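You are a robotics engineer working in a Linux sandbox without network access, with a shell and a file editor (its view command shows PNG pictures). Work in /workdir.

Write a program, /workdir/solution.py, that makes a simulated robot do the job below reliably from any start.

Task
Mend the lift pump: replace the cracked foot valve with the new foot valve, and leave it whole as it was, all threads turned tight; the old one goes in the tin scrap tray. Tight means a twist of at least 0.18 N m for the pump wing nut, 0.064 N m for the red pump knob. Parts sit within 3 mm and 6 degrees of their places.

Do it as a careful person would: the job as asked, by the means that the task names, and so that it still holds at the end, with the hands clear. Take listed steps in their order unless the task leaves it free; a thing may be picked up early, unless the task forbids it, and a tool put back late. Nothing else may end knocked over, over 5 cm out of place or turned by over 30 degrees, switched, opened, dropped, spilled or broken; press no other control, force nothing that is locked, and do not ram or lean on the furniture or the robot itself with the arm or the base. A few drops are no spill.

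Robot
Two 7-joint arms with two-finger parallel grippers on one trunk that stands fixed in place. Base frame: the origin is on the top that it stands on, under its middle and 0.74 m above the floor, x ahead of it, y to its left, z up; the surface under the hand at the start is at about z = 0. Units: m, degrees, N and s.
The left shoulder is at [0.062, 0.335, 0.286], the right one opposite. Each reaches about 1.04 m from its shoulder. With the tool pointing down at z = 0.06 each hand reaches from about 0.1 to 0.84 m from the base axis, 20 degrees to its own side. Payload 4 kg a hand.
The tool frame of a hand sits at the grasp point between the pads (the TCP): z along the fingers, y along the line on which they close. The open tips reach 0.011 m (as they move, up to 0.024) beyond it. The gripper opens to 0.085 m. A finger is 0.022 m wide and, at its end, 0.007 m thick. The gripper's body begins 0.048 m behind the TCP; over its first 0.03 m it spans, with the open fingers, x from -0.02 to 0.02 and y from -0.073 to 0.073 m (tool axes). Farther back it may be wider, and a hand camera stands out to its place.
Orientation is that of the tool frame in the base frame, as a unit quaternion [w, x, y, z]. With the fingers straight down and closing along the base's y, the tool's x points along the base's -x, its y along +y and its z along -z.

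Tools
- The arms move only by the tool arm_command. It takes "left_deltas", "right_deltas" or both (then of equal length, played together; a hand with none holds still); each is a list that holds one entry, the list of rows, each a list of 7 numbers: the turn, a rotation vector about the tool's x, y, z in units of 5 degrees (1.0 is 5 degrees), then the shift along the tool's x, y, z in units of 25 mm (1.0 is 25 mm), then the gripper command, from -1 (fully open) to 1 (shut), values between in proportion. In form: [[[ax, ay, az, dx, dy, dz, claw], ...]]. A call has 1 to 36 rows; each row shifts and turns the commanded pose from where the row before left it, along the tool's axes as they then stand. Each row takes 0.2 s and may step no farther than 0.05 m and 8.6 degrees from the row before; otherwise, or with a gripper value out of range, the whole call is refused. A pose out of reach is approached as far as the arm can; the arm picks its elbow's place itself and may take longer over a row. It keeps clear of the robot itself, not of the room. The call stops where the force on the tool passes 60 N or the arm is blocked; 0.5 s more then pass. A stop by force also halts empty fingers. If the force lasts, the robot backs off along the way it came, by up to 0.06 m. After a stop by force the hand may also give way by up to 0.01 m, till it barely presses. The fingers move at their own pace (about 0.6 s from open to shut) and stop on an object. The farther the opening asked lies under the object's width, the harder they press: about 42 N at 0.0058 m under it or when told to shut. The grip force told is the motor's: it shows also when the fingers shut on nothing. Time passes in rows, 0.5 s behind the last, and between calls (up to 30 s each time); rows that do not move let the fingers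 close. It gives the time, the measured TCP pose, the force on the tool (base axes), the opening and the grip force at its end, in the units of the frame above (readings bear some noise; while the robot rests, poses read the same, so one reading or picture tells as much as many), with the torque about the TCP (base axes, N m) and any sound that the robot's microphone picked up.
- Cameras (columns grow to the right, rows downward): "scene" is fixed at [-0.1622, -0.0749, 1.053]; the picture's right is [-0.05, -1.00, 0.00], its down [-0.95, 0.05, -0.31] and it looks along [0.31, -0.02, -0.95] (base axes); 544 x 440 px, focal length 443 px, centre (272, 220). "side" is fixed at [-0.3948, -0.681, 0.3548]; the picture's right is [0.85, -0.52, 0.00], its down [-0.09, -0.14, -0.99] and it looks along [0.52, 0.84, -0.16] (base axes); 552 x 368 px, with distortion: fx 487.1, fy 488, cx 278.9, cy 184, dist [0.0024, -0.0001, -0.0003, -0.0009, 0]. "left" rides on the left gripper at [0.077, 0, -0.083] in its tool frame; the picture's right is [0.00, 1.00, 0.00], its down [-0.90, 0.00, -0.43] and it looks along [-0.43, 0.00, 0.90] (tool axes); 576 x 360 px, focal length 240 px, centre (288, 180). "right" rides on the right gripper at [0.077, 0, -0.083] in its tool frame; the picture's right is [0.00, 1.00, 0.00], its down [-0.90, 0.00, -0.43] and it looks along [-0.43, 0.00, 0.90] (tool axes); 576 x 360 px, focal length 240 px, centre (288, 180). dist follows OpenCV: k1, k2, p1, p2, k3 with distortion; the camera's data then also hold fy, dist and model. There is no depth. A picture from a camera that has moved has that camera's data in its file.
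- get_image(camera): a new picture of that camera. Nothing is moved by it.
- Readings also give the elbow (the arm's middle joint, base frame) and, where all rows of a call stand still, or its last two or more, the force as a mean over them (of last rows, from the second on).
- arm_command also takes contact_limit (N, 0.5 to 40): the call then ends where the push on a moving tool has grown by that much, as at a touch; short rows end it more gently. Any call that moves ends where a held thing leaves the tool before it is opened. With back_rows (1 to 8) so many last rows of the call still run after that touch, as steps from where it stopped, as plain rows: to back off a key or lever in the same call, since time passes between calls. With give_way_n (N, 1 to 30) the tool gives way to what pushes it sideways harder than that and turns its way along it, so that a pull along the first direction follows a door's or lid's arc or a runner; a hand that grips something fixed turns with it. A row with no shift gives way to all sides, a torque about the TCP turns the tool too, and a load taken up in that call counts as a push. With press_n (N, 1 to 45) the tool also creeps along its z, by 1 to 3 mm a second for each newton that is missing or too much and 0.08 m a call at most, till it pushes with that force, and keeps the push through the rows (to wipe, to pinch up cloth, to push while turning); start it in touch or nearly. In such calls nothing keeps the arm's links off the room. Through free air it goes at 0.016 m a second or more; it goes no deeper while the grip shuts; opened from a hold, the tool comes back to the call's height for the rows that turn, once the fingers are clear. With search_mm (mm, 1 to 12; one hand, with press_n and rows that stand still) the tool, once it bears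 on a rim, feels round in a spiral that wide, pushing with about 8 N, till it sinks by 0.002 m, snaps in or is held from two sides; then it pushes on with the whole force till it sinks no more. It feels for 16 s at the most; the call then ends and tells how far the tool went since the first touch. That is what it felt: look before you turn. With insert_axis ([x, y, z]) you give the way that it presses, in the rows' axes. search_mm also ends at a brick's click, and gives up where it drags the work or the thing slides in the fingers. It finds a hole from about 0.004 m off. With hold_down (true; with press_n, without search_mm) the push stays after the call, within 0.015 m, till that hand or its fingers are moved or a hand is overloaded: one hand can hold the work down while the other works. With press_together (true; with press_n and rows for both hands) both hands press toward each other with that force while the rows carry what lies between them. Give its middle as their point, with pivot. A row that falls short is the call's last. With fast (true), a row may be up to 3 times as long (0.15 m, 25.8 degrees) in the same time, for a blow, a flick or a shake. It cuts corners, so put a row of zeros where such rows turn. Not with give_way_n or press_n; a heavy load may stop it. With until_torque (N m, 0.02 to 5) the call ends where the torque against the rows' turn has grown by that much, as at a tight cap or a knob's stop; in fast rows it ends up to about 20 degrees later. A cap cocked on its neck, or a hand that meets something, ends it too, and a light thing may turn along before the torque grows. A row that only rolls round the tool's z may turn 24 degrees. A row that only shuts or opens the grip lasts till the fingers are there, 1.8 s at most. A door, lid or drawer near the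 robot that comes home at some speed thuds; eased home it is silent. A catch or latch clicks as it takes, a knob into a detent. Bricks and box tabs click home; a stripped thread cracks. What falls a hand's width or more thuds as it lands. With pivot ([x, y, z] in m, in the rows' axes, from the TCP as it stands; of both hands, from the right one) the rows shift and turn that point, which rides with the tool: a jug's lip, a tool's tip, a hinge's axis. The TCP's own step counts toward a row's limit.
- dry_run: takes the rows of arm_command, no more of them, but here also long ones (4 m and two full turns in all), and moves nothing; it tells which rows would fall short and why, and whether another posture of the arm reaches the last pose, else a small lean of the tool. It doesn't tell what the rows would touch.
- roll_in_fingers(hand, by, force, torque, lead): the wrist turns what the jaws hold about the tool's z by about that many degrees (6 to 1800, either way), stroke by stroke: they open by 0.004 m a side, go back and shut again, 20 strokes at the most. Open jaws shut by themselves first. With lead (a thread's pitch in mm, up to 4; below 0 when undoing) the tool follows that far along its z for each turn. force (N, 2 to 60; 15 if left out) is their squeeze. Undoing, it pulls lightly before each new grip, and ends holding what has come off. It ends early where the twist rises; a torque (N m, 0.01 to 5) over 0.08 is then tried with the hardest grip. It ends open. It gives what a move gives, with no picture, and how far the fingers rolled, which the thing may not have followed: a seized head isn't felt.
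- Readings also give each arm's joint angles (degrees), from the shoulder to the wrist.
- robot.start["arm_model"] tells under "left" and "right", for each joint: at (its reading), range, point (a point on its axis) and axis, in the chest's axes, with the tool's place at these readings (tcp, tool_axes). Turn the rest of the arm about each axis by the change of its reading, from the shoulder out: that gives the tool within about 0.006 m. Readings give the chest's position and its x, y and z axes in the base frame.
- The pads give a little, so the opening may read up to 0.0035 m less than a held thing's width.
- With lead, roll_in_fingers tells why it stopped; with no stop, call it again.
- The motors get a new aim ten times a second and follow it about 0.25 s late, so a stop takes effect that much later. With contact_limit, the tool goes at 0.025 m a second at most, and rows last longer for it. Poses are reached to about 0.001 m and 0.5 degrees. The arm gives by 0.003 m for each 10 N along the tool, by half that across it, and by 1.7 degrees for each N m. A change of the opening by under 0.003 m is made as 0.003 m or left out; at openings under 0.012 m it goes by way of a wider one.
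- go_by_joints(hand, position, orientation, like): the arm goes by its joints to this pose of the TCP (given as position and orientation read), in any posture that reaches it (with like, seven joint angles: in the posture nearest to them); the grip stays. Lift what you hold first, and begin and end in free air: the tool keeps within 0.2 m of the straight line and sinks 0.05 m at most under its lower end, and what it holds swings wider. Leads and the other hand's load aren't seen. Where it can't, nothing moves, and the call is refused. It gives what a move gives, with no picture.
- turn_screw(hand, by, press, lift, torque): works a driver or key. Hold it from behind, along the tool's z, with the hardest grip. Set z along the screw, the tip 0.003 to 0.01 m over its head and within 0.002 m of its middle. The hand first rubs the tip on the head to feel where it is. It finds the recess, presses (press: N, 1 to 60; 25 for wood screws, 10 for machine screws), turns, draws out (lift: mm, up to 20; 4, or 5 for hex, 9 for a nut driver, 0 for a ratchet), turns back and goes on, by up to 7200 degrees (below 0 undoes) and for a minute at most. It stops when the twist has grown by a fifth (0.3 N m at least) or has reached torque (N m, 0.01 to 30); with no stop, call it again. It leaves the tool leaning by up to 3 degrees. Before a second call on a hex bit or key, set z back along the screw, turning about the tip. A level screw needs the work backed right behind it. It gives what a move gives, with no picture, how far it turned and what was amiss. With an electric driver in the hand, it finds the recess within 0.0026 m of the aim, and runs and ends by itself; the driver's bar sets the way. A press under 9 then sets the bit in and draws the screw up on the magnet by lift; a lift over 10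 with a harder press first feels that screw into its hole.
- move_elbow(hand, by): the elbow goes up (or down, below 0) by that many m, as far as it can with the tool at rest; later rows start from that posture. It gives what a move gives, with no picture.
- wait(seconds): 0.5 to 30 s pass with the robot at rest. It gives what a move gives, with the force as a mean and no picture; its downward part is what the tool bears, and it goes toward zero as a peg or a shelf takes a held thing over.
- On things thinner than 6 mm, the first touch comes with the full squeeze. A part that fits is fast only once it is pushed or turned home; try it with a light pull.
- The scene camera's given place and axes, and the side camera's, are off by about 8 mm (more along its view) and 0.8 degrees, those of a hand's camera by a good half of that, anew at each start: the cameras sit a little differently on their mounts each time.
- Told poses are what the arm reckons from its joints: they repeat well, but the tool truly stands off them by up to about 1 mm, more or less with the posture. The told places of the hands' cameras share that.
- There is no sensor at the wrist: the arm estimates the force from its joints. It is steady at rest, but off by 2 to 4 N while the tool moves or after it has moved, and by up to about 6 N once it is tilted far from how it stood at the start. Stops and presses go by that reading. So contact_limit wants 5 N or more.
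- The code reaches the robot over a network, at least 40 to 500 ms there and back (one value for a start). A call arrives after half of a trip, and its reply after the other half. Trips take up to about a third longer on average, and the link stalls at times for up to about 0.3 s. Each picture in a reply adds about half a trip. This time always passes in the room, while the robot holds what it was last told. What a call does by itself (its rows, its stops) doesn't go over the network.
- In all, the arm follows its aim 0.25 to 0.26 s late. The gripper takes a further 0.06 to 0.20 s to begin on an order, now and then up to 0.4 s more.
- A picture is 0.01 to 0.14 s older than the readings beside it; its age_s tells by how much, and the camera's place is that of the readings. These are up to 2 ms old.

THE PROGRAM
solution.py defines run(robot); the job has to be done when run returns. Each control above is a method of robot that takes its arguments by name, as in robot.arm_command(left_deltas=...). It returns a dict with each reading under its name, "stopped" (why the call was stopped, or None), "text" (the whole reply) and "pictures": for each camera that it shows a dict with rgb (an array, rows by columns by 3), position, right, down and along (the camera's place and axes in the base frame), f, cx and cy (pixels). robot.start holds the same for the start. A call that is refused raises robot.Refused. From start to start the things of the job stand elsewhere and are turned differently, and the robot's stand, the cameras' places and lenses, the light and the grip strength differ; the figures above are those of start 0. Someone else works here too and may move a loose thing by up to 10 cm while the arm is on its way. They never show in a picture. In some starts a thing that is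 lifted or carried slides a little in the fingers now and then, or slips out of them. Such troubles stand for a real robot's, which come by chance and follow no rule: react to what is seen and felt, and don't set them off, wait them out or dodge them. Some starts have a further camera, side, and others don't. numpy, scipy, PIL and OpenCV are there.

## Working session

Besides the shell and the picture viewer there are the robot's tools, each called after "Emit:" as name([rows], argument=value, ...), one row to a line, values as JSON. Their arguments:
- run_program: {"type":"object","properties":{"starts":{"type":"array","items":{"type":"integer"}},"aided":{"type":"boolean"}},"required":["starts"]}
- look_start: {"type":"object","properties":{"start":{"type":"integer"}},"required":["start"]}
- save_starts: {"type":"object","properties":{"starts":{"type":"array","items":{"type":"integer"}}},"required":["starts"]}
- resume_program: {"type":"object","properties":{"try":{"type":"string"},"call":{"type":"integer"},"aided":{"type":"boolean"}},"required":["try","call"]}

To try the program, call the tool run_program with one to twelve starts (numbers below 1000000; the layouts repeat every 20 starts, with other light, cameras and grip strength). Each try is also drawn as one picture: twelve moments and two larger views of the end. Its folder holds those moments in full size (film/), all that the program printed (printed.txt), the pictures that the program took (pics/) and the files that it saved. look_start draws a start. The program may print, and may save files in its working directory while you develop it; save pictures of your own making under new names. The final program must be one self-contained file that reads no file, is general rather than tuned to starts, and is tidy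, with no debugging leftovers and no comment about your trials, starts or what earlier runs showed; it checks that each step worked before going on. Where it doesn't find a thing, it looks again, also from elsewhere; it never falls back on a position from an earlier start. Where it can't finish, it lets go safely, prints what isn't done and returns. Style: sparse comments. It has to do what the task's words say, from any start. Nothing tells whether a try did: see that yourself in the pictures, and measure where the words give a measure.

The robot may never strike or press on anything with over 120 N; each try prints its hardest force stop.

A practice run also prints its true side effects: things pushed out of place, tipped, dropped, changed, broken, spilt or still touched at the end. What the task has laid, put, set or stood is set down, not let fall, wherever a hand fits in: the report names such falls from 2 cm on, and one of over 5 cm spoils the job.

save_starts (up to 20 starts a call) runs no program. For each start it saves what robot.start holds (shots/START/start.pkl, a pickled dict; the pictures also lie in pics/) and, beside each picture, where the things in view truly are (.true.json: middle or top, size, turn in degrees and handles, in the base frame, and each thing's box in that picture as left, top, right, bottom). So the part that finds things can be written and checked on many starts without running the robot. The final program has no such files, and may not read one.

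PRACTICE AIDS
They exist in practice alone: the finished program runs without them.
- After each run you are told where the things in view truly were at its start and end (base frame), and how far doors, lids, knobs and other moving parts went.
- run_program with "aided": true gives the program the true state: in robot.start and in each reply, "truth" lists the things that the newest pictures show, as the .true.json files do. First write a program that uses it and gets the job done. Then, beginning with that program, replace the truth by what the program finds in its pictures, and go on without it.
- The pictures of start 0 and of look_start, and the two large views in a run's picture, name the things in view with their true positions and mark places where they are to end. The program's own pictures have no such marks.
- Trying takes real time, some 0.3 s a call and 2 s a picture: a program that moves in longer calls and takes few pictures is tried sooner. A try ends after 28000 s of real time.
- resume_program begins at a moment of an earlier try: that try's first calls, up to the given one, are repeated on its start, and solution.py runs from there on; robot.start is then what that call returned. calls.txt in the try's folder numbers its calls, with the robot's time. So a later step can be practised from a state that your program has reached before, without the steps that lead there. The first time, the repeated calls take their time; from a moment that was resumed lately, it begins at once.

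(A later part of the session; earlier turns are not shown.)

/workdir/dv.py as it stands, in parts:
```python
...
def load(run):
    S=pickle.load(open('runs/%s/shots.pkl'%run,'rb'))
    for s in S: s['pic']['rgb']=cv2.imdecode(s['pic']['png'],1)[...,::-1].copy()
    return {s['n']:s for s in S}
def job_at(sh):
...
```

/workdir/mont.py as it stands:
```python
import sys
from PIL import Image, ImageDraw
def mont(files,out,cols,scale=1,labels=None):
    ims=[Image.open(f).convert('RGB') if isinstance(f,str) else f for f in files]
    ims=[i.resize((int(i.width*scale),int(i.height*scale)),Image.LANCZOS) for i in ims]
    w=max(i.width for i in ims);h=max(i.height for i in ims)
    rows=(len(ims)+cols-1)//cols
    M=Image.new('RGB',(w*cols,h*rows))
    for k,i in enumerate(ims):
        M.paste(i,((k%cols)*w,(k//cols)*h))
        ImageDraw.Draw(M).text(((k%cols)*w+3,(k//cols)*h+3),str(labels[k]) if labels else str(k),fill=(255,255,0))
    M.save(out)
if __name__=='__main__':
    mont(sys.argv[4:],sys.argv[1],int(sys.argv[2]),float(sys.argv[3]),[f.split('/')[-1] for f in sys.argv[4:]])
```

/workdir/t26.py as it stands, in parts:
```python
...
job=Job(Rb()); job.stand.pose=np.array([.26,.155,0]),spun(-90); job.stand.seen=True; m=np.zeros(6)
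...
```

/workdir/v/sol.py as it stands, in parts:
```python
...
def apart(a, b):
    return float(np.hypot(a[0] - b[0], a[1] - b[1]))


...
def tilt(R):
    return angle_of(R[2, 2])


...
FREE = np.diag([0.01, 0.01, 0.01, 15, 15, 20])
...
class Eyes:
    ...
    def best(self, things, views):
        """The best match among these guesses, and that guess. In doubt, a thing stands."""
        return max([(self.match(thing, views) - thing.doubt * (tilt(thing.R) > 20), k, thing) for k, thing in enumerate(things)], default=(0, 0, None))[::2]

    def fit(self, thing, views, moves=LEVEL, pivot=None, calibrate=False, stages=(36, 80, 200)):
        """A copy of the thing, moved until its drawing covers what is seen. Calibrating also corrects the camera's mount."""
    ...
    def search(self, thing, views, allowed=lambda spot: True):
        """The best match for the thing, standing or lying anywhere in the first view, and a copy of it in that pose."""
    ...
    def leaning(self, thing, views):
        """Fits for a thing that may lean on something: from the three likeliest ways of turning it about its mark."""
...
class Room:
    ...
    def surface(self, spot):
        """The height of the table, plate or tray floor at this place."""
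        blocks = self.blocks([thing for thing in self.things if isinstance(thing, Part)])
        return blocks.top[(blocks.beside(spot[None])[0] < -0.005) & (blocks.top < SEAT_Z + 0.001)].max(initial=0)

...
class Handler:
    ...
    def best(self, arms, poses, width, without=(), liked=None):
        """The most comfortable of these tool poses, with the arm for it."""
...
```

```bash
cd /workdir && export OMP_NUM_THREADS=1 OPENBLAS_NUM_THREADS=1 && cat > t42.py <<'E'
"""real study shots: does the leaning fit flip poses, and for better or worse?"""
from dv import *
import glob, os
KEY={'cracked valve':'cracked','new valve':'new foot','barrel':'barrel','plunger':'pump plunger'}
MID={'barrel':(0,-0.0195,0.045),'pump plunger':(0,0,0.067),'wing nut':(0,0,0.011),'cracked':(0,0,0.011),'new foot':(0,0,0.011)}
def one(run):
    cv2.setNumThreads(1)
    try: raw=pickle.load(open('runs/%s/shots.pkl'%run,'rb'))
    except Exception: return
    if not any(s['tag'].startswith('study') for s in raw): return
    S=load(run); ns=sorted(S); groups=[]
    for i,n in enumerate(ns):
        if S[n]['tag'].startswith('study'):
            if groups and groups[-1][-1]==ns[i-1] and len(groups[-1])<3: groups[-1].append(n)
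            else: groups.append([n])
    for g in groups:
        if len(g)<2 or not S[g[0]]['truth']: continue
        try:
            views=[job_at(S[n])[1] for n in g]; job=job_at(S[g[-1]])[0]
        except Exception as e: print(run,g,'ERR',e); continue
        name=S[g[0]]['tag'][6:]; part=next(t for t in job.room.things if t.name==name); key=KEY.get(name,'wing nut')
        tp=S[g[0]]['p']; c=[o for n in g for o in S[n]['truth'] if key in o['name'] and 'centre' in o]
        if not c: continue
        o=min(c,key=lambda o:apart(o['centre'],tp)); middle=np.array(o['centre']); size=np.linalg.norm(np.ptp(part.points,axis=0)); E=job.eyes
        if apart(middle,tp)>.12: continue
        near=[E.search(part,views[k:]+views[:k],lambda spot:apart(spot,middle)<0.04+size/2+middle[2])[1] for k in(0,1)]
        score,found=E.best([E.fit(q,views) for q in near if q],views)
        if not found: print(run,g,name,'not found'); continue
        free,floor=E.fit(found,views,FREE),job.room.surface(middle)-.004-.004*part.tall; out=[]
        def say(s,t): return '%.2f t%.0f e%.1f'%(s,tilt(t.R),np.linalg.norm(t.p+t.R@MID[key]-middle)*1e3)
        out.append('canon '+say(score,found))
        for lab,guesses,margin in(('free',[free],.06*found.stands),('lean',E.leaning(free,views),.06)):
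            a,askew=E.best([q for q in guesses if q.lowest>floor],views)
            if askew:
                out.append(('*' if a>score+margin else '')+lab+' '+say(a,askew))
                if a>score+margin: score,found=a,askew
        print(run,g[0],name[:7],'true t%.0f |'%o['tilt'],' | '.join(out),flush=True)
if __name__=='__main__':
    from multiprocessing import Pool
    runs=[os.path.basename(r) for r in sorted(glob.glob('runs/*')) if int(os.path.basename(r)[:3])>=26]
    with Pool(2) as P: P.map(one,runs,1)
E
time python3 t42.py 2>&1 | tail -120
```

```text
026_start0 211 second  true t0 | canon 0.87 t0 e2.3 | free 0.87 t1 e2.3 | lean 0.87 t1 e2.3
026_start3 136 cracked true t0 | canon 0.64 t0 e1.2 | free 0.64 t7 e0.4
026_start3 165 cracked true t0 | canon 0.25 t0 e1.3
029_start0 268 first w true t0 | canon 0.83 t0 e1.5 | free 0.84 t2 e1.7 | lean 0.84 t3 e1.6
026_start3 205 cracked true t0 | canon 0.20 t112 e8.5 | free 0.16 t112 e7.9
030_start1 103 barrel true t90 | canon 0.95 t90 e1.8 | *free 0.96 t89 e2.4 | lean 0.96 t89 e2.4
030_start4 134 new val true t112 | canon 0.79 t112 e1.5 | *free 0.86 t106 e1.8 | lean 0.86 t106 e1.7
030_start2 91 plunger true t0 | canon 0.96 t0 e0.4 | free 0.96 t0 e1.0
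030_start4 148 new val true t112 | canon 0.62 t112 e3.8 | *free 0.68 t91 e5.0 | lean 0.68 t91 e5.5
030_start4 178 new val true t0 | canon 0.87 t0 e1.2 | free 0.89 t1 e1.9 | lean 0.89 t1 e2.1
030_start6 49 first w true t117 | canon 0.84 t117 e1.6 | *free 0.87 t121 e2.4 | lean 0.87 t122 e2.4
031_start13 250 first w true t0 | canon 0.89 t0 e0.9 | free 0.90 t2 e0.9 | lean 0.90 t2 e0.9
030_start6 62 first w true t0 | canon 0.64 t117 e211.1
030_start6 92 first w true t0 | canon 0.86 t0 e1.3 | free 0.88 t2 e1.7 | lean 0.88 t2 e1.7
031_start16 215 first w true t0 | canon 0.84 t0 e0.4 | free 0.85 t1 e0.5 | lean 0.85 t1 e0.6
031_start17 118 new val true t0 | canon 0.88 t0 e0.5 | free 0.90 t1 e1.8 | lean 0.90 t1 e1.8
031_start14 81 plunger true t0 | canon 0.24 t0 e22.1 | *free 0.63 t1 e17.6 | lean 0.59 t178 e3.1
031_start17 149 new val true t0 | canon 0.89 t0 e1.8 | free 0.92 t4 e2.9 | lean 0.92 t4 e2.9
031_start17 167 new val true t0 | canon 0.89 t0 e1.7 | free 0.92 t3 e2.7 | lean 0.92 t4 e2.7
031_start14 166 cracked true t0 | canon 0.73 t0 e3.7
031_start17 192 new val true t0 | canon 0.87 t0 e0.8 | free 0.90 t5 e2.2 | lean 0.90 t6 e2.2
031_start14 187 cracked true t0 | canon 0.75 t0 e3.5
031_start17 229 new val true t0 | canon 0.87 t0 e0.8 | free 0.89 t5 e1.8 | lean 0.90 t5 e2.0
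031_start14 208 cracked true t0 | canon 0.73 t0 e3.2 | free 0.74 t18 e4.9 | lean 0.74 t17 e5.0
031_start9 47 first w true t0 | canon 0.79 t0 e0.0 | free 0.80 t3 e0.5 | lean 0.81 t5 e0.3
032_start14 206 first w true t0 | canon 0.85 t0 e1.7 | free 0.86 t1 e1.7 | lean 0.86 t2 e1.7
031_start9 201 first w true t0 | canon 0.81 t0 e0.2 | free 0.82 t3 e0.4 | lean 0.82 t3 e0.3
032_start16 190 barrel true t90 | canon 0.96 t90 e0.5 | free 0.96 t89 e0.3 | lean 0.96 t89 e0.3
031_start9 216 first w true t0 | canon 0.79 t0 e0.3 | free 0.80 t4 e0.4 | lean 0.80 t4 e0.4
031_start9 231 first w true t0 | canon 0.79 t0 e0.2 | free 0.80 t4 e0.4 | lean 0.80 t4 e0.4
032_start16 221 barrel true t90 | canon 0.96 t90 e0.7 | *free 0.96 t88 e0.9 | lean 0.96 t88 e1.0
031_start9 246 first w true t0 | canon 0.78 t0 e0.2 | free 0.80 t5 e0.8 | lean 0.81 t5 e0.8
032_start16 248 barrel true t90 | canon 0.96 t90 e0.7 | *free 0.97 t88 e0.7 | lean 0.97 t88 e0.8
031_start9 265 first w true t0 | canon 0.79 t0 e0.1 | free 0.80 t3 e0.1 | lean 0.81 t5 e0.2
032_start16 278 barrel true t0 | canon 0.71 t0 e1.1 | free 0.73 t3 e2.6 | lean 0.73 t3 e2.5
031_start9 280 first w true t0 | canon 0.81 t0 e0.1 | free 0.81 t2 e0.2 | lean 0.82 t4 e0.5
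031_start9 295 first w true t0 | canon 0.81 t0 e0.2 | free 0.82 t2 e0.4 | lean 0.83 t6 e0.6
031_start9 310 first w true t0 | canon 0.78 t0 e0.2 | free 0.80 t4 e0.6 | lean 0.80 t4 e0.7
032_start16 342 plunger true t44 | canon 0.68 t43 e6.0 | *free 0.74 t41 e1.5 | lean 0.74 t41 e1.5
031_start9 325 first w true t0 | canon 0.82 t0 e0.3 | free 0.83 t4 e0.3 | lean 0.84 t4 e0.4
031_start9 343 first w true t0 | canon 0.80 t0 e0.3 | free 0.81 t4 e0.4 | lean 0.81 t5 e0.4
031_start9 358 first w true t0 | canon 0.80 t0 e0.2 | free 0.81 t3 e0.2 | lean 0.81 t5 e0.3
032_start18 700 first w true t0 | canon 0.76 t0 e2.0 | free 0.76 t4 e2.5 | lean 0.76 t4 e2.5
031_start9 373 first w true t0 | canon 0.80 t0 e0.3 | free 0.82 t4 e1.0 | lean 0.82 t4 e1.1
032_start3 50 first w true t117 | canon 0.76 t117 e1.0 | *lean 0.88 t119 e4.3
031_start9 388 first w true t0 | canon 0.80 t0 e0.2 | free 0.81 t4 e0.2 | lean 0.82 t5 e0.1
032_start3 75 first w true t90 | canon 0.76 t90 e1.1 | *free 0.88 t90 e2.4 | lean 0.88 t88 e2.4
031_start9 403 first w true t0 | canon 0.80 t0 e0.3 | free 0.81 t3 e0.3 | lean 0.81 t3 e0.5
032_start3 107 first w true t0 | canon 0.88 t0 e1.1 | free 0.91 t1 e2.0 | lean 0.91 t1 e1.9
031_start9 421 first w true t0 | canon 0.80 t0 e0.2 | free 0.81 t3 e0.8 | lean 0.82 t3 e0.7
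031_start9 436 first w true t0 | canon 0.81 t0 e0.3 | free 0.83 t4 e0.8 | lean 0.83 t4 e0.9
032_start9 50 first w true t0 | canon 0.80 t0 e0.0 | free 0.81 t4 e0.1 | lean 0.81 t4 e0.1
031_start9 452 first w true t0 | canon 0.80 t0 e0.2 | free 0.81 t4 e0.2 | lean 0.82 t5 e0.4
032_start9 236 first w true t0 | canon 0.80 t0 e0.2 | free 0.82 t4 e0.7 | lean 0.81 t4 e0.6
031_start9 467 first w true t0 | canon 0.81 t0 e0.2 | free 0.82 t3 e0.3 | lean 0.83 t4 e0.3
034_start1 107 barrel true t88 | canon 0.20 t90 e30.6
031_start9 482 first w true t0 | canon 0.80 t0 e0.2 | free 0.81 t4 e0.2 | lean 0.81 t2 e0.3
034_start1 116 barrel true t88 | canon 0.97 t90 e30.7 | *free 0.98 t84 e31.4
031_start9 500 first w true t0 | canon 0.79 t0 e0.1 | free 0.81 t4 e0.4 | lean 0.81 t5 e0.4
034_start1 125 barrel true t88 | canon 0.19 t90 e30.6
031_start9 515 first w true t0 | canon 0.79 t0 e0.2 | free 0.81 t4 e0.6 | lean 0.81 t4 e0.9
031_start9 530 first w true t0 | canon 0.77 t0 e0.3 | free 0.79 t3 e0.4 | lean 0.79 t4 e0.3
034_start1 135 barrel true t88 | canon 0.83 t90 e3.6 | *free 0.85 t92 e4.0 | lean 0.84 t86 e28.0
031_start9 545 first w true t0 | canon 0.79 t0 e0.1 | free 0.80 t3 e0.4 | lean 0.80 t5 e0.4
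034_start1 144 barrel true t88 | canon 0.96 t90 e31.1 | *free 0.98 t86 e33.3
031_start9 560 first w true t0 | canon 0.79 t0 e0.1 | free 0.80 t4 e0.4 | lean 0.80 t4 e0.5
031_start9 578 first w true t0 | canon 0.78 t0 e0.2 | free 0.80 t3 e0.2 | lean 0.80 t3 e0.2
034_start1 172 barrel true t180 | canon 0.78 t180 e1.5 | *free 0.78 t178 e2.1 | lean 0.74 t2 e2.1
031_start9 593 first w true t0 | canon 0.79 t0 e0.2 | free 0.81 t4 e0.3 | lean 0.81 t5 e0.3
034_start11 108 barrel true t0 | canon 0.78 t0 e1.7 | free 0.79 t2 e2.0 | lean 0.79 t2 e2.0
031_start9 608 first w true t0 | canon 0.80 t0 e0.2 | free 0.82 t5 e0.3 | lean 0.82 t4 e0.4
031_start9 623 first w true t0 | canon 0.81 t0 e0.3 | free 0.82 t5 e0.8 | lean 0.82 t5 e0.5
031_start9 638 first w true t0 | canon 0.79 t0 e0.3 | free 0.80 t3 e0.2 | lean 0.81 t4 e0.2
034_start12 91 plunger true t0 | canon 0.97 t0 e0.6 | free 0.97 t0 e0.9
031_start9 657 first w true t0 | canon 0.79 t0 e0.3 | free 0.81 t4 e0.7 | lean 0.81 t4 e0.7
031_start9 672 first w true t0 | canon 0.79 t0 e0.2 | free 0.81 t4 e0.5 | lean 0.81 t5 e0.5
031_start9 687 first w true t0 | canon 0.80 t0 e0.1 | free 0.81 t4 e0.4 | lean 0.82 t3 e0.4
031_start9 702 first w true t0 | canon 0.79 t0 e0.0 | free 0.80 t3 e0.5 | lean 0.81 t5 e0.6
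034_start2 85 plunger true t0 | canon 0.24 t0 e22.0 | *free 0.42 t3 e8.7 | *lean 0.60 t178 e3.8
031_start9 717 first w true t0 | canon 0.80 t0 e0.1 | free 0.81 t4 e0.1 | lean 0.82 t4 e0.1
031_start9 735 first w true t0 | canon 0.80 t0 e0.2 | free 0.81 t3 e0.4 | lean 0.81 t3 e0.7
034_start2 114 plunger true t0 | canon 0.96 t0 e1.0 | free 0.97 t1 e1.7
031_start9 750 first w true t0 | canon 0.77 t0 e0.1 | free 0.79 t4 e0.5 | lean 0.79 t4 e0.2
031_start9 765 first w true t0 | canon 0.79 t0 e0.2 | free 0.80 t4 e0.2 | lean 0.81 t5 e0.2
034_start2 208 barrel true t0 | canon 0.79 t0 e0.7 | free 0.80 t2 e1.4 | lean 0.80 t2 e1.4
031_start9 780 first w true t0 | canon 0.78 t0 e0.1 | free 0.79 t3 e0.3 | lean 0.80 t4 e0.4
034_start3 135 new val true t0 | canon 0.93 t0 e1.5 | free 0.96 t1 e2.5 | lean 0.96 t1 e2.5
031_start9 795 first w true t0 | canon 0.78 t0 e0.2 | free 0.80 t4 e0.5 | lean 0.80 t4 e0.3
034_start5 91 plunger true t0 | canon 0.96 t0 e0.5 | free 0.97 t0 e0.6
034_start8 91 plunger true t0 | canon 0.96 t0 e1.0 | free 0.96 t0 e1.1
034_start5 190 new val true t0 | canon 0.77 t0 e1.7 | free 0.78 t2 e2.0 | lean 0.79 t3 e2.0
035_start11 108 barrel true t90 | canon 0.96 t90 e2.3 | *free 0.96 t90 e2.4 | lean 0.96 t90 e2.3
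035_start12 104 plunger true t44 | canon 0.76 t43 e5.9 | *free 0.80 t42 e0.4 | lean 0.80 t42 e0.7
035_start13 108 barrel true t90 | canon 0.98 t90 e1.5 | *free 0.98 t91 e2.4 | lean 0.98 t91 e2.4
035_start13 136 barrel true t90 | canon 0.96 t90 e0.4 | *free 0.96 t91 e0.7 | lean 0.96 t90 e0.8
035_start12 136 plunger true t0 | canon 0.95 t0 e1.3 | free 0.96 t1 e1.8
035_start3 108 barrel true t90 | canon 0.92 t90 e2.2 | *free 0.93 t90 e3.3 | lean 0.93 t90 e3.2
035_start2 107 plunger true t0 | canon 0.94 t0 e0.9 | free 0.94 t1 e1.1
035_start3 140 barrel true t0 | canon 0.80 t0 e1.6 | free 0.81 t2 e2.4 | lean 0.81 t2 e2.2
035_start5 104 plunger true t44 | canon 0.75 t43 e6.2 | *free 0.80 t42 e1.4 | lean 0.80 t41 e1.5
035_start7 91 plunger true t0 | canon 0.96 t0 e0.6 | free 0.96 t0 e0.7
035_start5 136 plunger true t0 | canon 0.95 t0 e0.5 | free 0.96 t1 e0.8
035_start8 47 first w true t0 | canon 0.89 t0 e0.8 | free 0.91 t3 e1.1 | lean 0.91 t3 e0.9
037_start205 126 cracked true t0 | canon 0.75 t0 e0.5 | free 0.74 t5 e0.6 | lean 0.74 t6 e0.9
039_start203 153 new val true t0 | canon 0.78 t0 e1.0 | free 0.80 t2 e2.2 | lean 0.81 t2 e2.2
035_start8 116 plunger true t0 | canon 0.96 t0 e0.3 | free 0.96 t0 e1.0
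039_start210 137 new val true t0 | canon 0.91 t0 e1.2 | free 0.92 t3 e1.6 | lean 0.92 t2 e1.5
039_start213 157 new val true t0 | canon 0.85 t0 e0.5 | free 0.86 t1 e0.8 | lean 0.86 t1 e0.9
039_start210 161 new val true t0 | canon 0.91 t0 e1.5 | free 0.92 t2 e1.7 | lean 0.92 t3 e1.7
042_start14 117 cracked true t0 | canon 0.75 t0 e0.9 | free 0.74 t7 e2.0 | lean 0.74 t7 e2.2
042_start221 119 cracked true t0 | canon 0.82 t0 e8.0 | free 0.85 t9 e4.1 | lean 0.85 t7 e3.6
042_start239 122 cracked true t89 | canon 0.70 t112 e4.9 | free 0.68 t123 e6.6 | lean 0.62 t25 e4.4
043_start239 125 cracked true t89 | canon 0.71 t112 e4.9 | free 0.69 t122 e6.3 | lean 0.62 t29 e4.3
042_start239 145 cracked true t89 | canon 0.69 t112 e5.0 | free 0.68 t122 e6.2 | lean 0.62 t27 e4.5
042_start239 168 cracked true t89 | canon 0.70 t112 e4.9 | free 0.69 t124 e6.4 | lean 0.68 t124 e6.7
042_start239 191 cracked true t89 | canon 0.69 t112 e5.0 | free 0.67 t124 e6.8 | lean 0.67 t125 e6.6
042_start239 214 cracked true t89 | canon 0.69 t112 e5.0 | free 0.67 t124 e6.3 | lean 0.62 t27 e4.5
042_start239 237 cracked true t89 | canon 0.70 t112 e4.9 | free 0.68 t123 e6.8 | lean 0.62 t28 e4.2
042_start239 260 cracked true t89 | canon 0.70 t112 e4.8 | free 0.68 t123 e6.8
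real	2m52.906s
user	5m25.277s
sys	0m2.040s
```

```bash
cd /workdir && grep -n -A14 -E "^(7[0-9]|8[0-9]) .*RAISED" runs/031_start14/log.txt | cut -c1-220 | head -30; echo; awk '$1>=72 && $1<=118' runs/034_start2/log.txt | cut -c1-220
```

```text
74 146s grip ->  plunger [211.4   5.5  52. ] y-90 t0 ERR [1.4 0.5 0. ] dy0.2 (true y-90 t0) | r g37.6 F[1 0 0] cpu0.0
75 147s pull -> 1.0 plunger [212.5   6.1  58.7] y-90 t0 ERR [2.4 1.1 6.7] dy0.1 (true y-90 t0) | r g37.6 F[ 1  0 -2] cpu0.0
76 149s    stop: stopped in row 4 (right hand): the held thing left the tool; the commanded pose is now the measured one
79 152s recover ->   | r g12.0 F[1 1 0] cpu0.0
82 156s      match 0.27 of 7 plunger
82 156s      match 0.89 of 1 plunger
91 167s      match 0.03 of 7 plunger
91 167s      match 0.24 of 7 plunger
91 167s      match 0.90 of 3 plunger
91 167s      match 0.91 of 1 plunger
91 167s study -> 1.0 plunger [210.7   5.3  52. ] y-89 t0 ERR [0.7 1.3 0. ] dy0.5 (true y-90 t0) | r g85.3 F[ 0  1 -1] cpu8.1
91 167s hunt ->  plunger [210.7   5.3  52. ] y-89 t0 ERR [0.7 1.3 0. ] dy0.5 (true y-90 t0) | r g85.3 F[ 0  1 -1] cpu9.5
94 181s      match 0.92 of 1 plunger
94 181s examine -> 1.0 plunger [211.3   5.2  52. ] y-90 t0 ERR [1.3 1.2 0. ] dy0.4 (true y-90 t0) | r g65.1 F[1 1 2] cpu0.2
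97 187s grip ->  plunger [211.3   5.2  52. ] y-90 t0 ERR [1.3 1.2 0. ] dy0.4 (true y-90 t0) | r g37.6 F[0 2 1] cpu0.0
98 187s pull -> 1.0 plunger [210.7   4.5  60.4] y-90 t0 ERR [0.7 0.6 8.4] dy0.3 (true y-90 t0) | r g37.6 F[ 0  2 -3] cpu0.0
105 197s TOPPLED plunger
108 201s recover ->   | r g85.3 F[0 2 0] cpu0.0
111 204s      match 0.96 of 7 plunger
111 204s      match -1.56 of 1 plunger
```

```bash
cd /workdir && export OMP_NUM_THREADS=1 OPENBLAS_NUM_THREADS=1 && time python3 mock.py "range(20)" 2>&1 | cut -c1-200
```

```text
1 OK t430 p40 c226 g10 11s   
0 OK t427 p40 c226 g10 11s   
2 OK t430 p40 c226 g10 11s   
3 OK t445 p43 c240 g11 12s   
4 OK t433 p40 c226 g10 11s   
5 OK t482 p46 c253 g11 12s   
6 OK t449 p43 c239 g11 13s   
7 OK t423 p40 c226 g10 11s   
8 OK t447 p43 c239 g11 12s   
9 OK t444 p43 c239 g11 12s   
11 OK t454 p43 c239 g11 11s   
10 OK t418 p40 c226 g10 18s   
12 OK t449 p43 c239 g11 12s   
13 OK t491 p46 c253 g11 14s   
14 OK t444 p43 c239 g11 12s   
15 OK t453 p43 c239 g11 13s   
16 OK t484 p46 c253 g11 13s   
17 OK t435 p40 c226 g10 12s   
18 OK t424 p40 c226 g10 12s   
19 OK t430 p40 c226 g10 12s   
real	2m7.093s
user	3m54.247s
sys	0m7.040s
```

```bash
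cd /workdir && export OMP_NUM_THREADS=1 OPENBLAS_NUM_THREADS=1 && time python3 mock.py "range(20,58)" dsm 2>&1 | cut -c1-260
```

```text
20 OK t528 p57 c286 g12 22s  ['moved plunger[0.26 0.07 0.  ]', 'drop n2 89'] the second wing nut slipped out | 
21 OK t605 p69 c329 g14 25s  ['drop new 180', 'moved n1[0.01 0.18 0.  ]'] the new valve slipped out | 
23 OK t541 p59 c295 g12 20s  ['drop n1 117', 'moved n1[-0.14  0.06  0.  ]'] the first wing nut slipped out | 
22 OK t600 p63 c316 g13 29s  ['moved plunger[-0.23  0.18  0.  ]', 'drop plunger 43'] the plunger slipped out | 
24 OK t540 p52 c280 g12 16s  ['moved barrel[0.39 0.18 0.  ]', 'drop barrel 0'] the barrel slipped out | 
25 OK t550 p54 c286 g12 17s ['hit r barrel t281'] ['drop new 112', 'moved barrel[0.39 0.17 0.  ]'] the new valve slipped out | 
26 OK t584 p58 c306 g13 20s  ['drop barrel 89'] the barrel slipped out | 
27 OK t468 p50 c256 g11 17s  ['drop barrel 0', 'moved n2[ 0.08 -0.18  0.  ]'] the barrel slipped out | 
28 OK t505 p51 c263 g11 16s  ['moved n1[-0.12  0.14  0.  ]'] 
29 OK t566 p61 c303 g13 22s  ['moved n1[-0.    0.19  0.  ]', 'drop new 112'] the new valve slipped out | 
30 OK t607 p60 c313 g12 28s ['hit l scrap tray t191', 'hit l scrap tray t192', 'hit l scrap tray t192', 'hit l scrap tray t192'] ['drop plunger 89', 'moved n2[-0.02 -0.15  0.  ]'] the plunger slipped out | 
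31 OK t666 p67 c344 g15 21s  ['drop new 180'] the new valve slipped out | 
32 OK t546 p56 c285 g12 22s  ['moved barrel[0.45 0.12 0.  ]', 'drop plunger 0'] the plunger slipped out | 
34 OK t487 p48 c251 g10 16s  ['moved new[0.13 0.05 0.  ]'] 
35 OK t507 p53 c271 g12 19s  ['drop old 0', 'moved n1[-0.07  0.13  0.  ]'] the cracked valve slipped out | 
33 OK t798 p101 c442 g18 57s ['fell plunger t349'] ['drop n2 117', 'moved n1[-0.08  0.15  0.  ]'] the second wing nut slipped out | the cover does not go home | the fingers missed the plunger | 
36 OK t571 p56 c294 g12 19s  ['moved new[-0.11  0.18  0.  ]', 'drop new 0'] the new valve slipped out | 
37 OK t611 p66 c327 g14 24s  ['moved new[0.4 0.1 0. ]', 'drop barrel 89'] the barrel slipped out | the cover does not go home | 
38 OK t553 p60 c303 g13 20s  ['moved n1[0.03 0.18 0.  ]', 'drop n1 117'] the cover does not go home | the first wing nut slipped out | 
39 OK t546 p59 c295 g12 21s  ['drop old 180', 'moved n1[0.05 0.19 0.  ]'] the cracked valve slipped out | 
40 OK t562 p54 c293 g12 18s  ['drop n2 89', 'moved barrel[-0.42  0.11  0.  ]'] the second wing nut slipped out | 
41 OK t502 p51 c271 g12 18s ['hit r leaflet t423'] ['drop n2 117', 'moved leaflet[0.03 0.39 0.  ]'] the second wing nut slipped out | 
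42 OK t430 p40 c226 g10 12s  ['moved leaflet[0.15 0.38 0.  ]'] 
43 OK t507 p56 c281 g12 21s  ['drop n1 89', 'moved n1[-0.13 -0.26  0.  ]'] the first wing nut slipped out | 
44 OK t641 p75 c348 g15 29s ['hit r pump t329', 'rammed plunger t403'] ['drop barrel 179', 'moved n1[0.06 0.19 0.  ]'] the barrel slipped out | the cover does not go home | the plunger did not come up: the arm falls short | 
45 OK t668 p71 c358 g15 28s ['rammed n1 t503'] ['moved plunger[-0.31  0.12  0.  ]', 'drop new 112'] the new valve slipped out | 
46 OK t610 p65 c326 g14 25s ['rammed plunger t339'] ['moved plunger[0.23 0.03 0.  ]', 'drop n2 89'] the second wing nut slipped out | 
47 OK t536 p61 c291 g12 31s  ['drop plunger 89', 'moved n2[ 0.1  -0.18  0.  ]'] the plunger slipped out | 
48 OK t553 p60 c297 g13 26s  ['drop plunger 89', 'moved n2[0.17 0.08 0.  ]'] the plunger slipped out | 
50 ['n1', 'n2', 'plunger', 'barrel', 'n1 loose', 'n2 loose'] t328 p42 c168 g6 15s  ['moved barrel[-0.13  0.61  0.  ]'] Stopped, as the barrel is nowhere to be seen. 
49 OK t518 p56 c285 g13 22s  ['drop barrel 0', 'moved plunger[-0.21  0.18  0.  ]'] the barrel slipped out | 
51 OK t562 p57 c301 g14 18s  ['drop n1 89', 'moved n1[0.38 0.45 0.  ]'] the first wing nut slipped out | 
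52 OK t500 p54 c273 g12 21s  ['drop plunger 0', 'moved n1[0.05 0.2  0.  ]'] the plunger slipped out | 
53 OK t580 p64 c311 g13 26s  ['drop plunger 89', 'moved n1[-0.09  0.11  0.  ]'] the plunger slipped out | 
54 OK t578 p60 c303 g12 24s  ['drop plunger 89', 'moved new[0.25 0.06 0.  ]'] the plunger slipped out | 
55 OK t501 p51 c272 g13 13s  ['drop n1 0'] the first wing nut slipped out | 
56 OK t670 p70 c356 g15 21s ['hit r barrel t393'] ['drop new 180', 'moved barrel[0.39 0.11 0.  ]'] the new valve slipped out | 
57 OK t591 p59 c301 g12 18s  ['drop barrel 89', 'moved n2[0.   0.18 0.  ]'] the barrel slipped out | 
real	7m0.407s
user	13m29.633s
sys	0m13.126s
```

```bash
cd /workdir && python3 build.py final && cp solution.py old/final_046.py && rm -rf old/src_046 && cp -r src old/src_046 && wc solution.py
```

```text
 1519  9447 75717 solution.py
```

Emit:
run_program(starts=[252,253,254,255,256,257,258,259,260,261,262,263], aided=false)

```text
start 252: the program ran to its end; ended at 671 s after 385 calls; force stops 0; side effects: none; picture: runs/046_start252/film.png
truly, at the start (base frame, m): new foot valve middle [0.275, -0.266, 0.011], turned -162.0 degrees; pump barrel middle [0.19, 0.005, 0.075], turned -90.0 degrees; pump plunger middle [0.21, 0.005, 0.119], turned -90.0 degrees; white rod guide middle [0.21, 0.005, 0.123], turned -90.0 degrees; pump cover middle [0.21, 0.005, 0.142], turned -90.0 degrees; pump wing nut middle [0.21, 0.061, 0.153], turned -90.0 degrees; pump wing nut middle [0.21, -0.051, 0.153], turned -90.0 degrees; red pump knob middle [0.21, 0.005, 0.195], turned -90.0 degrees; tin scrap tray top [0.164, 0.176, 0.004], turned -77.0 degrees; leaflet middle [0.572, -0.075, 0.133], turned -96.0 degrees; tin scrap tray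 middle [0.164, 0.176, 0.012], turned -77.0 degrees
truly, at the end (base frame, m): new foot valve middle [0.21, 0.006, 0.041], turned -147.0 degrees; pump barrel middle [0.19, 0.006, 0.075], turned -91.0 degrees; pump plunger middle [0.21, 0.006, 0.119], turned -89.0 degrees; white rod guide middle [0.209, 0.005, 0.123], turned -89.0 degrees; pump cover middle [0.21, 0.005, 0.142], turned -90.0 degrees; pump wing nut middle [0.21, 0.061, 0.153], turned -110.0 degrees; pump wing nut middle [0.21, -0.051, 0.153], turned -50.0 degrees; red pump knob middle [0.21, 0.006, 0.195], turned -89.0 degrees; cracked foot valve middle [0.164, 0.177, 0.015], turned -90.0 degrees; tin scrap tray top [0.164, 0.176, 0.004], turned -77.0 degrees; leaflet middle [0.572, -0.075, 0.133], turned -96.0 degrees
Trying again: the plunger slipped out
Trying again: the new valve slipped out
The pump is mended.

start 253: the program ran to its end; ended at 591 s after 324 calls; force stops 0; side effects: none; picture: runs/046_start253/film.png
truly, at the start (base frame, m): new foot valve middle [0.243, -0.303, 0.011], turned 83.0 degrees; pump barrel middle [0.19, 0.055, 0.075], turned -90.0 degrees; pump plunger middle [0.21, 0.055, 0.119], turned -90.0 degrees; white rod guide middle [0.21, 0.055, 0.123], turned -90.0 degrees; pump cover middle [0.21, 0.055, 0.142], turned -90.0 degrees; pump wing nut middle [0.21, 0.111, 0.153], turned -90.0 degrees; pump wing nut middle [0.21, -0.001, 0.153], turned -90.0 degrees; red pump knob middle [0.21, 0.055, 0.195], turned -90.0 degrees; tin scrap tray top [0.255, 0.273, 0.004], turned -98.0 degrees; leaflet middle [0.512, -0.072, 0.133], turned -84.0 degrees; tin scrap tray middle [0.255, 0.273, 0.012], turned -98.0 degrees
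truly, at the end (base frame, m): new foot valve middle [0.21, 0.055, 0.041], turned 179.0 degrees; pump barrel middle [0.19, 0.054, 0.075], turned -91.0 degrees; pump plunger middle [0.21, 0.055, 0.119], turned -90.0 degrees; white rod guide middle [0.21, 0.054, 0.123], turned -90.0 degrees; pump cover middle [0.21, 0.054, 0.142], turned -90.0 degrees; pump wing nut middle [0.21, 0.111, 0.153], turned -78.0 degrees; pump wing nut middle [0.21, -0.001, 0.153], turned -81.0 degrees; red pump knob middle [0.21, 0.055, 0.195], turned -90.0 degrees; cracked foot valve middle [0.257, 0.277, 0.015], turned -105.0 degrees; tin scrap tray top [0.255, 0.273, 0.004], turned -98.0 degrees; leaflet middle [0.512, -0.072, 0.133], turned -84.0 degrees
The pump is mended.

start 254: the program ran to its end; ended at 564 s after 319 calls; force stops 0; side effects: none; picture: runs/046_start254/film.png
truly, at the start (base frame, m): new foot valve middle [0.2, -0.189, 0.011], turned -24.0 degrees; pump barrel middle [0.14, 0.005, 0.075], turned -90.0 degrees; pump plunger middle [0.16, 0.005, 0.119], turned -90.0 degrees; pump cover middle [0.16, 0.005, 0.142], turned -90.0 degrees; pump wing nut middle [0.16, 0.061, 0.153], turned -90.0 degrees; pump wing nut middle [0.16, -0.051, 0.153], turned -90.0 degrees; red pump knob middle [0.16, 0.005, 0.195], turned -90.0 degrees; tin scrap tray top [0.171, 0.187, 0.004], turned 14.0 degrees; leaflet middle [0.563, -0.067, 0.133], turned -87.0 degrees; tin scrap tray middle [0.171, 0.187, 0.012], turned 14.0 degrees
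truly, at the end (base frame, m): new foot valve middle [0.16, 0.004, 0.041], turned -61.0 degrees; pump barrel middle [0.141, 0.006, 0.075], turned -92.0 degrees; pump plunger middle [0.161, 0.006, 0.119], turned -90.0 degrees; white rod guide middle [0.161, 0.005, 0.123], turned -90.0 degrees; pump cover middle [0.16, 0.005, 0.142], turned -90.0 degrees; pump wing nut middle [0.16, 0.061, 0.153], turned -81.0 degrees; pump wing nut middle [0.16, -0.051, 0.153], turned -87.0 degrees; red pump knob middle [0.161, 0.006, 0.195], turned -90.0 degrees; cracked foot valve middle [0.171, 0.192, 0.015], turned -105.0 degrees; tin scrap tray top [0.171, 0.187, 0.004], turned 14.0 degrees; leaflet middle [0.563, -0.067, 0.133], turned -87.0 degrees
The pump is mended.

start 255: the program ran to its end; ended at 483 s after 298 calls; force stops 0; side effects: none; picture: runs/046_start255/film.png
truly, at the start (base frame, m): new foot valve middle [0.095, -0.236, 0.011], turned -130.0 degrees; pump barrel middle [0.24, 0.105, 0.075], turned -90.0 degrees; pump plunger middle [0.26, 0.105, 0.119], turned -90.0 degrees; white rod guide middle [0.26, 0.105, 0.123], turned -90.0 degrees; pump cover middle [0.26, 0.105, 0.142], turned -90.0 degrees; pump wing nut middle [0.26, 0.161, 0.153], turned -90.0 degrees; pump wing nut middle [0.26, 0.049, 0.153], turned -90.0 degrees; red pump knob middle [0.26, 0.105, 0.195], turned -90.0 degrees; tin scrap tray top [0.295, 0.34, 0.004], turned -121.0 degrees; leaflet middle [0.554, 0.13, 0.133], turned -96.0 degrees; tin scrap tray middle [0.295, 0.34, 0.012], turned -121.0 degrees
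truly, at the end (base frame, m): new foot valve middle [0.259, 0.105, 0.041], turned -111.0 degrees; pump barrel middle [0.24, 0.106, 0.075], turned -91.0 degrees; pump plunger middle [0.259, 0.104, 0.119], turned -90.0 degrees; white rod guide middle [0.259, 0.105, 0.123], turned -90.0 degrees; pump cover middle [0.259, 0.104, 0.142], turned -90.0 degrees; pump wing nut middle [0.26, 0.161, 0.153], turned 95.0 degrees; pump wing nut middle [0.26, 0.049, 0.153], turned -78.0 degrees; red pump knob middle [0.259, 0.104, 0.195], turned -90.0 degrees; cracked foot valve middle [0.301, 0.346, 0.015], turned -90.0 degrees; tin scrap tray top [0.295, 0.34, 0.004], turned -121.0 degrees
The pump is mended.

start 256: the program ran to its end; ended at 491 s after 294 calls; force stops 0; side effects: none; picture: runs/046_start256/film.png
truly, at the start (base frame, m): new foot valve middle [0.156, -0.254, 0.011], turned 106.0 degrees; pump barrel middle [0.24, 0.105, 0.075], turned -90.0 degrees; pump plunger middle [0.26, 0.105, 0.119], turned -90.0 degrees; pump cover middle [0.26, 0.105, 0.142], turned -90.0 degrees; pump wing nut middle [0.26, 0.161, 0.153], turned -90.0 degrees; pump wing nut middle [0.26, 0.049, 0.153], turned -90.0 degrees; red pump knob middle [0.26, 0.105, 0.195], turned -90.0 degrees; tin scrap tray top [0.325, 0.286, 0.004], turned -80.0 degrees; leaflet middle [0.574, 0.063, 0.133], turned -97.0 degrees; tin scrap tray middle [0.325, 0.286, 0.012], turned -80.0 degrees
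truly, at the end (base frame, m): new foot valve middle [0.26, 0.104, 0.041], turned -120.0 degrees; pump barrel middle [0.241, 0.105, 0.075], turned -91.0 degrees; pump plunger middle [0.26, 0.106, 0.119], turned -90.0 degrees; pump cover middle [0.26, 0.105, 0.142], turned -90.0 degrees; pump wing nut middle [0.26, 0.161, 0.153], turned -91.0 degrees; pump wing nut middle [0.26, 0.049, 0.153], turned -67.0 degrees; red pump knob middle [0.26, 0.106, 0.195], turned -90.0 degrees; cracked foot valve middle [0.326, 0.287, 0.015], turned -105.0 degrees; tin scrap tray top [0.325, 0.286, 0.004], turned -80.0 degrees
The pump is mended.

start 257: the program ran to its end; ended at 476 s after 280 calls; force stops 0; side effects: none; picture: runs/046_start257/film.png
truly, at the start (base frame, m): new foot valve middle [0.344, -0.344, 0.011], turned 49.0 degrees; pump barrel middle [0.19, 0.105, 0.075], turned -90.0 degrees; pump plunger middle [0.21, 0.105, 0.119], turned -90.0 degrees; white rod guide middle [0.21, 0.105, 0.123], turned -90.0 degrees; pump cover middle [0.21, 0.105, 0.142], turned -90.0 degrees; pump wing nut middle [0.21, 0.161, 0.153], turned -90.0 degrees; pump wing nut middle [0.21, 0.049, 0.153], turned -90.0 degrees; red pump knob middle [0.21, 0.105, 0.195], turned -90.0 degrees; tin scrap tray top [0.227, 0.334, 0.004], turned -73.0 degrees; leaflet middle [0.586, 0.13, 0.133], turned -97.0 degrees; tin scrap tray middle [0.227, 0.334, 0.012], turned -73.0 degrees
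truly, at the end (base frame, m): new foot valve middle [0.21, 0.104, 0.041], turned 155.0 degrees; pump barrel middle [0.19, 0.104, 0.075], turned -91.0 degrees; pump plunger middle [0.209, 0.105, 0.119], turned -90.0 degrees; white rod guide middle [0.21, 0.105, 0.123], turned -89.0 degrees; pump cover middle [0.21, 0.105, 0.142], turned -90.0 degrees; pump wing nut middle [0.21, 0.161, 0.153], turned -94.0 degrees; pump wing nut middle [0.21, 0.049, 0.153], turned -81.0 degrees; red pump knob middle [0.209, 0.105, 0.195], turned -90.0 degrees; cracked foot valve middle [0.244, 0.331, 0.015], turned -119.0 degrees; tin scrap tray top [0.231, 0.335, 0.004], turned -72.0 degrees
The pump is mended.

start 258: the program ran to its end; ended at 559 s after 275 calls; force stops 0; side effects: none; picture: runs/046_start258/film.png
truly, at the start (base frame, m): new foot valve middle [0.277, -0.169, 0.011], turned -117.0 degrees; pump barrel middle [0.19, 0.055, 0.075], turned -90.0 degrees; pump plunger middle [0.21, 0.055, 0.119], turned -90.0 degrees; white rod guide middle [0.21, 0.055, 0.123], turned -90.0 degrees; pump cover middle [0.21, 0.055, 0.142], turned -90.0 degrees; pump wing nut middle [0.21, 0.111, 0.153], turned -90.0 degrees; pump wing nut middle [0.21, -0.001, 0.153], turned -90.0 degrees; red pump knob middle [0.21, 0.055, 0.195], turned -90.0 degrees; tin scrap tray top [0.252, 0.253, 0.004], turned -104.0 degrees; leaflet middle [0.541, 0.072, 0.133], turned -102.0 degrees; tin scrap tray middle [0.252, 0.253, 0.012], turned -104.0 degrees
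truly, at the end (base frame, m): new foot valve middle [0.21, 0.054, 0.041], turned -80.0 degrees; pump barrel middle [0.191, 0.055, 0.075], turned -92.0 degrees; pump plunger middle [0.21, 0.055, 0.119], turned -90.0 degrees; white rod guide middle [0.21, 0.054, 0.123], turned -90.0 degrees; pump cover middle [0.21, 0.055, 0.142], turned -90.0 degrees; pump wing nut middle [0.21, 0.111, 0.153], turned -64.0 degrees; pump wing nut middle [0.21, -0.001, 0.153], turned -83.0 degrees; red pump knob middle [0.21, 0.055, 0.195], turned -90.0 degrees; cracked foot valve middle [0.255, 0.254, 0.015], turned -105.0 degrees; tin scrap tray top [0.252, 0.253, 0.004], turned -104.0 degrees
The pump is mended.

start 259: the program ran to its end; ended at 557 s after 280 calls; force stops 0; side effects: none; picture: runs/046_start259/film.png
truly, at the start (base frame, m): new foot valve middle [0.37, -0.152, 0.011], turned -3.0 degrees; pump barrel middle [0.24, 0.105, 0.075], turned -90.0 degrees; pump plunger middle [0.26, 0.105, 0.119], turned -90.0 degrees; white rod guide middle [0.26, 0.105, 0.123], turned -90.0 degrees; pump cover middle [0.26, 0.105, 0.142], turned -90.0 degrees; pump wing nut middle [0.26, 0.161, 0.153], turned -90.0 degrees; pump wing nut middle [0.26, 0.049, 0.153], turned -90.0 degrees; red pump knob middle [0.26, 0.105, 0.195], turned -90.0 degrees; tin scrap tray top [0.353, 0.287, 0.004], turned -62.0 degrees; leaflet middle [0.615, 0.088, 0.133], turned -89.0 degrees; tin scrap tray middle [0.353, 0.287, 0.012], turned -62.0 degrees
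truly, at the end (base frame, m): pump barrel middle [0.241, 0.106, 0.075], turned -91.0 degrees; pump plunger middle [0.26, 0.106, 0.119], turned -90.0 degrees; white rod guide middle [0.26, 0.105, 0.123], turned -90.0 degrees; pump cover middle [0.26, 0.105, 0.142], turned -90.0 degrees; pump wing nut middle [0.26, 0.161, 0.153], turned -86.0 degrees; pump wing nut middle [0.26, 0.049, 0.153], turned -87.0 degrees; red pump knob middle [0.26, 0.106, 0.195], turned -90.0 degrees; cracked foot valve middle [0.36, 0.288, 0.015], turned -105.0 degrees; tin scrap tray top [0.353, 0.287, 0.004], turned -62.0 degrees
The pump is mended.

start 260: the program ran to its end; ended at 503 s after 279 calls; force stops 0; side effects: none; picture: runs/046_start260/film.png
truly, at the start (base frame, m): new foot valve middle [0.031, -0.11, 0.011], turned -149.0 degrees; pump barrel middle [0.19, -0.045, 0.075], turned -90.0 degrees; pump plunger middle [0.21, -0.045, 0.119], turned -90.0 degrees; white rod guide middle [0.21, -0.045, 0.123], turned -90.0 degrees; pump cover middle [0.21, -0.045, 0.142], turned -90.0 degrees; pump wing nut middle [0.21, 0.011, 0.153], turned -90.0 degrees; pump wing nut middle [0.21, -0.101, 0.153], turned -90.0 degrees; red pump knob middle [0.21, -0.045, 0.195], turned -90.0 degrees; tin scrap tray top [0.3, 0.136, 0.004], turned -111.0 degrees; leaflet middle [0.575, 0.014, 0.133], turned -99.0 degrees; tin scrap tray middle [0.3, 0.136, 0.012], turned -111.0 degrees
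truly, at the end (base frame, m): new foot valve middle [0.209, -0.044, 0.041], turned -95.0 degrees; pump barrel middle [0.191, -0.045, 0.075], turned -91.0 degrees; pump plunger middle [0.21, -0.046, 0.119], turned -91.0 degrees; white rod guide middle [0.21, -0.045, 0.123], turned -91.0 degrees; pump cover middle [0.21, -0.045, 0.142], turned -91.0 degrees; pump wing nut middle [0.21, 0.011, 0.153], turned -97.0 degrees; pump wing nut middle [0.21, -0.101, 0.153], turned -73.0 degrees; red pump knob middle [0.21, -0.046, 0.195], turned -91.0 degrees; cracked foot valve middle [0.307, 0.137, 0.015], turned -46.0 degrees; tin scrap tray top [0.3, 0.136, 0.004], turned -111.0 degrees
The pump is mended.

start 261: the program ran to its end; ended at 563 s after 343 calls; force stops 0; side effects: none; picture: runs/046_start261/film.png
truly, at the start (base frame, m): new foot valve middle [0.295, -0.184, 0.011], turned 110.0 degrees; pump barrel middle [0.19, 0.055, 0.075], turned -90.0 degrees; pump plunger middle [0.21, 0.055, 0.119], turned -90.0 degrees; white rod guide middle [0.21, 0.055, 0.123], turned -90.0 degrees; pump cover middle [0.21, 0.055, 0.142], turned -90.0 degrees; pump wing nut middle [0.21, 0.111, 0.153], turned -90.0 degrees; pump wing nut middle [0.21, -0.001, 0.153], turned -90.0 degrees; red pump knob middle [0.21, 0.055, 0.195], turned -90.0 degrees; tin scrap tray top [0.182, 0.245, 0.004], turned -101.0 degrees; leaflet middle [0.532, 0.06, 0.133], turned -105.0 degrees; tin scrap tray middle [0.182, 0.245, 0.012], turned -101.0 degrees
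truly, at the end (base frame, m): new foot valve middle [0.21, 0.055, 0.041], turned -143.0 degrees; pump barrel middle [0.191, 0.055, 0.075], turned -90.0 degrees; pump plunger middle [0.211, 0.056, 0.119], turned -90.0 degrees; white rod guide middle [0.21, 0.055, 0.123], turned -90.0 degrees; pump cover middle [0.21, 0.055, 0.142], turned -90.0 degrees; pump wing nut middle [0.21, 0.111, 0.153], turned -87.0 degrees; pump wing nut middle [0.21, -0.001, 0.153], turned -75.0 degrees; red pump knob middle [0.211, 0.056, 0.195], turned -90.0 degrees; cracked foot valve middle [0.187, 0.251, 0.015], turned 150.0 degrees; tin scrap tray top [0.182, 0.245, 0.004], turned -101.0 degrees
Trying again: the new valve does not go home
Trying again: the new valve does not go home
The pump is mended.

start 262: the program ran to its end; ended at 494 s after 275 calls; force stops 0; side effects: none; picture: runs/046_start262/film.png
truly, at the start (base frame, m): new foot valve middle [0.287, -0.381, 0.011], turned 31.0 degrees; pump barrel middle [0.19, 0.005, 0.075], turned -90.0 degrees; pump plunger middle [0.21, 0.005, 0.119], turned -90.0 degrees; white rod guide middle [0.21, 0.005, 0.123], turned -90.0 degrees; pump cover middle [0.21, 0.005, 0.142], turned -90.0 degrees; pump wing nut middle [0.21, 0.061, 0.153], turned -90.0 degrees; pump wing nut middle [0.21, -0.051, 0.153], turned -90.0 degrees; red pump knob middle [0.21, 0.005, 0.195], turned -90.0 degrees; tin scrap tray top [0.115, 0.208, 0.004], turned -97.0 degrees; leaflet middle [0.529, -0.124, 0.133], turned -94.0 degrees
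truly, at the end (base frame, m): new foot valve middle [0.21, 0.005, 0.041], turned 113.0 degrees; pump barrel middle [0.191, 0.005, 0.075], turned -92.0 degrees; pump plunger middle [0.211, 0.006, 0.119], turned -90.0 degrees; white rod guide middle [0.21, 0.005, 0.123], turned -90.0 degrees; pump cover middle [0.21, 0.005, 0.142], turned -90.0 degrees; pump wing nut middle [0.21, 0.061, 0.153], turned -83.0 degrees; pump wing nut middle [0.21, -0.051, 0.153], turned -120.0 degrees; red pump knob middle [0.211, 0.006, 0.195], turned -90.0 degrees; cracked foot valve middle [0.117, 0.206, 0.015], turned 120.0 degrees; tin scrap tray top [0.115, 0.208, 0.004], turned -97.0 degrees; leaflet middle [0.529, -0.124, 0.133], turned -94.0 degrees
The pump is mended.

start 263: the program ran to its end; ended at 663 s after 367 calls; force stops 0; side effects: pump barrel on the floor; picture: runs/046_start263/film.png
truly, at the start (base frame, m): new foot valve middle [0.241, 0.221, 0.011], turned 2.0 degrees; pump barrel middle [0.455, 0.11, 0.075], turned -180.0 degrees; pump plunger middle [0.455, 0.09, 0.119], turned 180.0 degrees; white rod guide middle [0.455, 0.09, 0.123], turned 180.0 degrees; pump cover middle [0.455, 0.09, 0.142], turned -180.0 degrees; pump wing nut middle [0.511, 0.09, 0.153], turned -180.0 degrees; pump wing nut middle [0.399, 0.09, 0.153], turned -180.0 degrees; red pump knob middle [0.455, 0.09, 0.195], turned 180.0 degrees; tin scrap tray top [0.675, 0.172, 0.004], turned -170.0 degrees; leaflet middle [0.524, -0.305, 0.133], turned -174.0 degrees
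truly, at the end (base frame, m): new foot valve middle [0.455, 0.09, 0.041], turned -67.0 degrees; pump barrel middle [0.657, 0.253, -0.722], turned -35.0 degrees; pump plunger middle [0.529, 0.254, 0.067], turned -149.0 degrees; pump cover middle [0.529, 0.253, 0.049], turned -150.0 degrees; pump wing nut middle [0.396, 0.208, 0.011], turned -93.0 degrees; pump wing nut middle [0.456, -0.031, 0.011], turned 92.0 degrees; red pump knob middle [0.529, 0.254, 0.143], turned -149.0 degrees; cracked foot valve middle [0.675, 0.169, 0.015], turned 180.0 degrees; tin scrap tray top [0.675, 0.172, 0.004], turned -170.0 degrees; leaflet middle [0.524, -0.305, 0.133], turned -174.0 degrees
Trying again: the barrel slipped out
Trying again: the barrel slipped out
Stopped, as the barrel is nowhere to be seen. Not done: put in the barrel; put on the plunger and cover; tighten the first wing nut; tighten the second wing nut; take the hand away.
```

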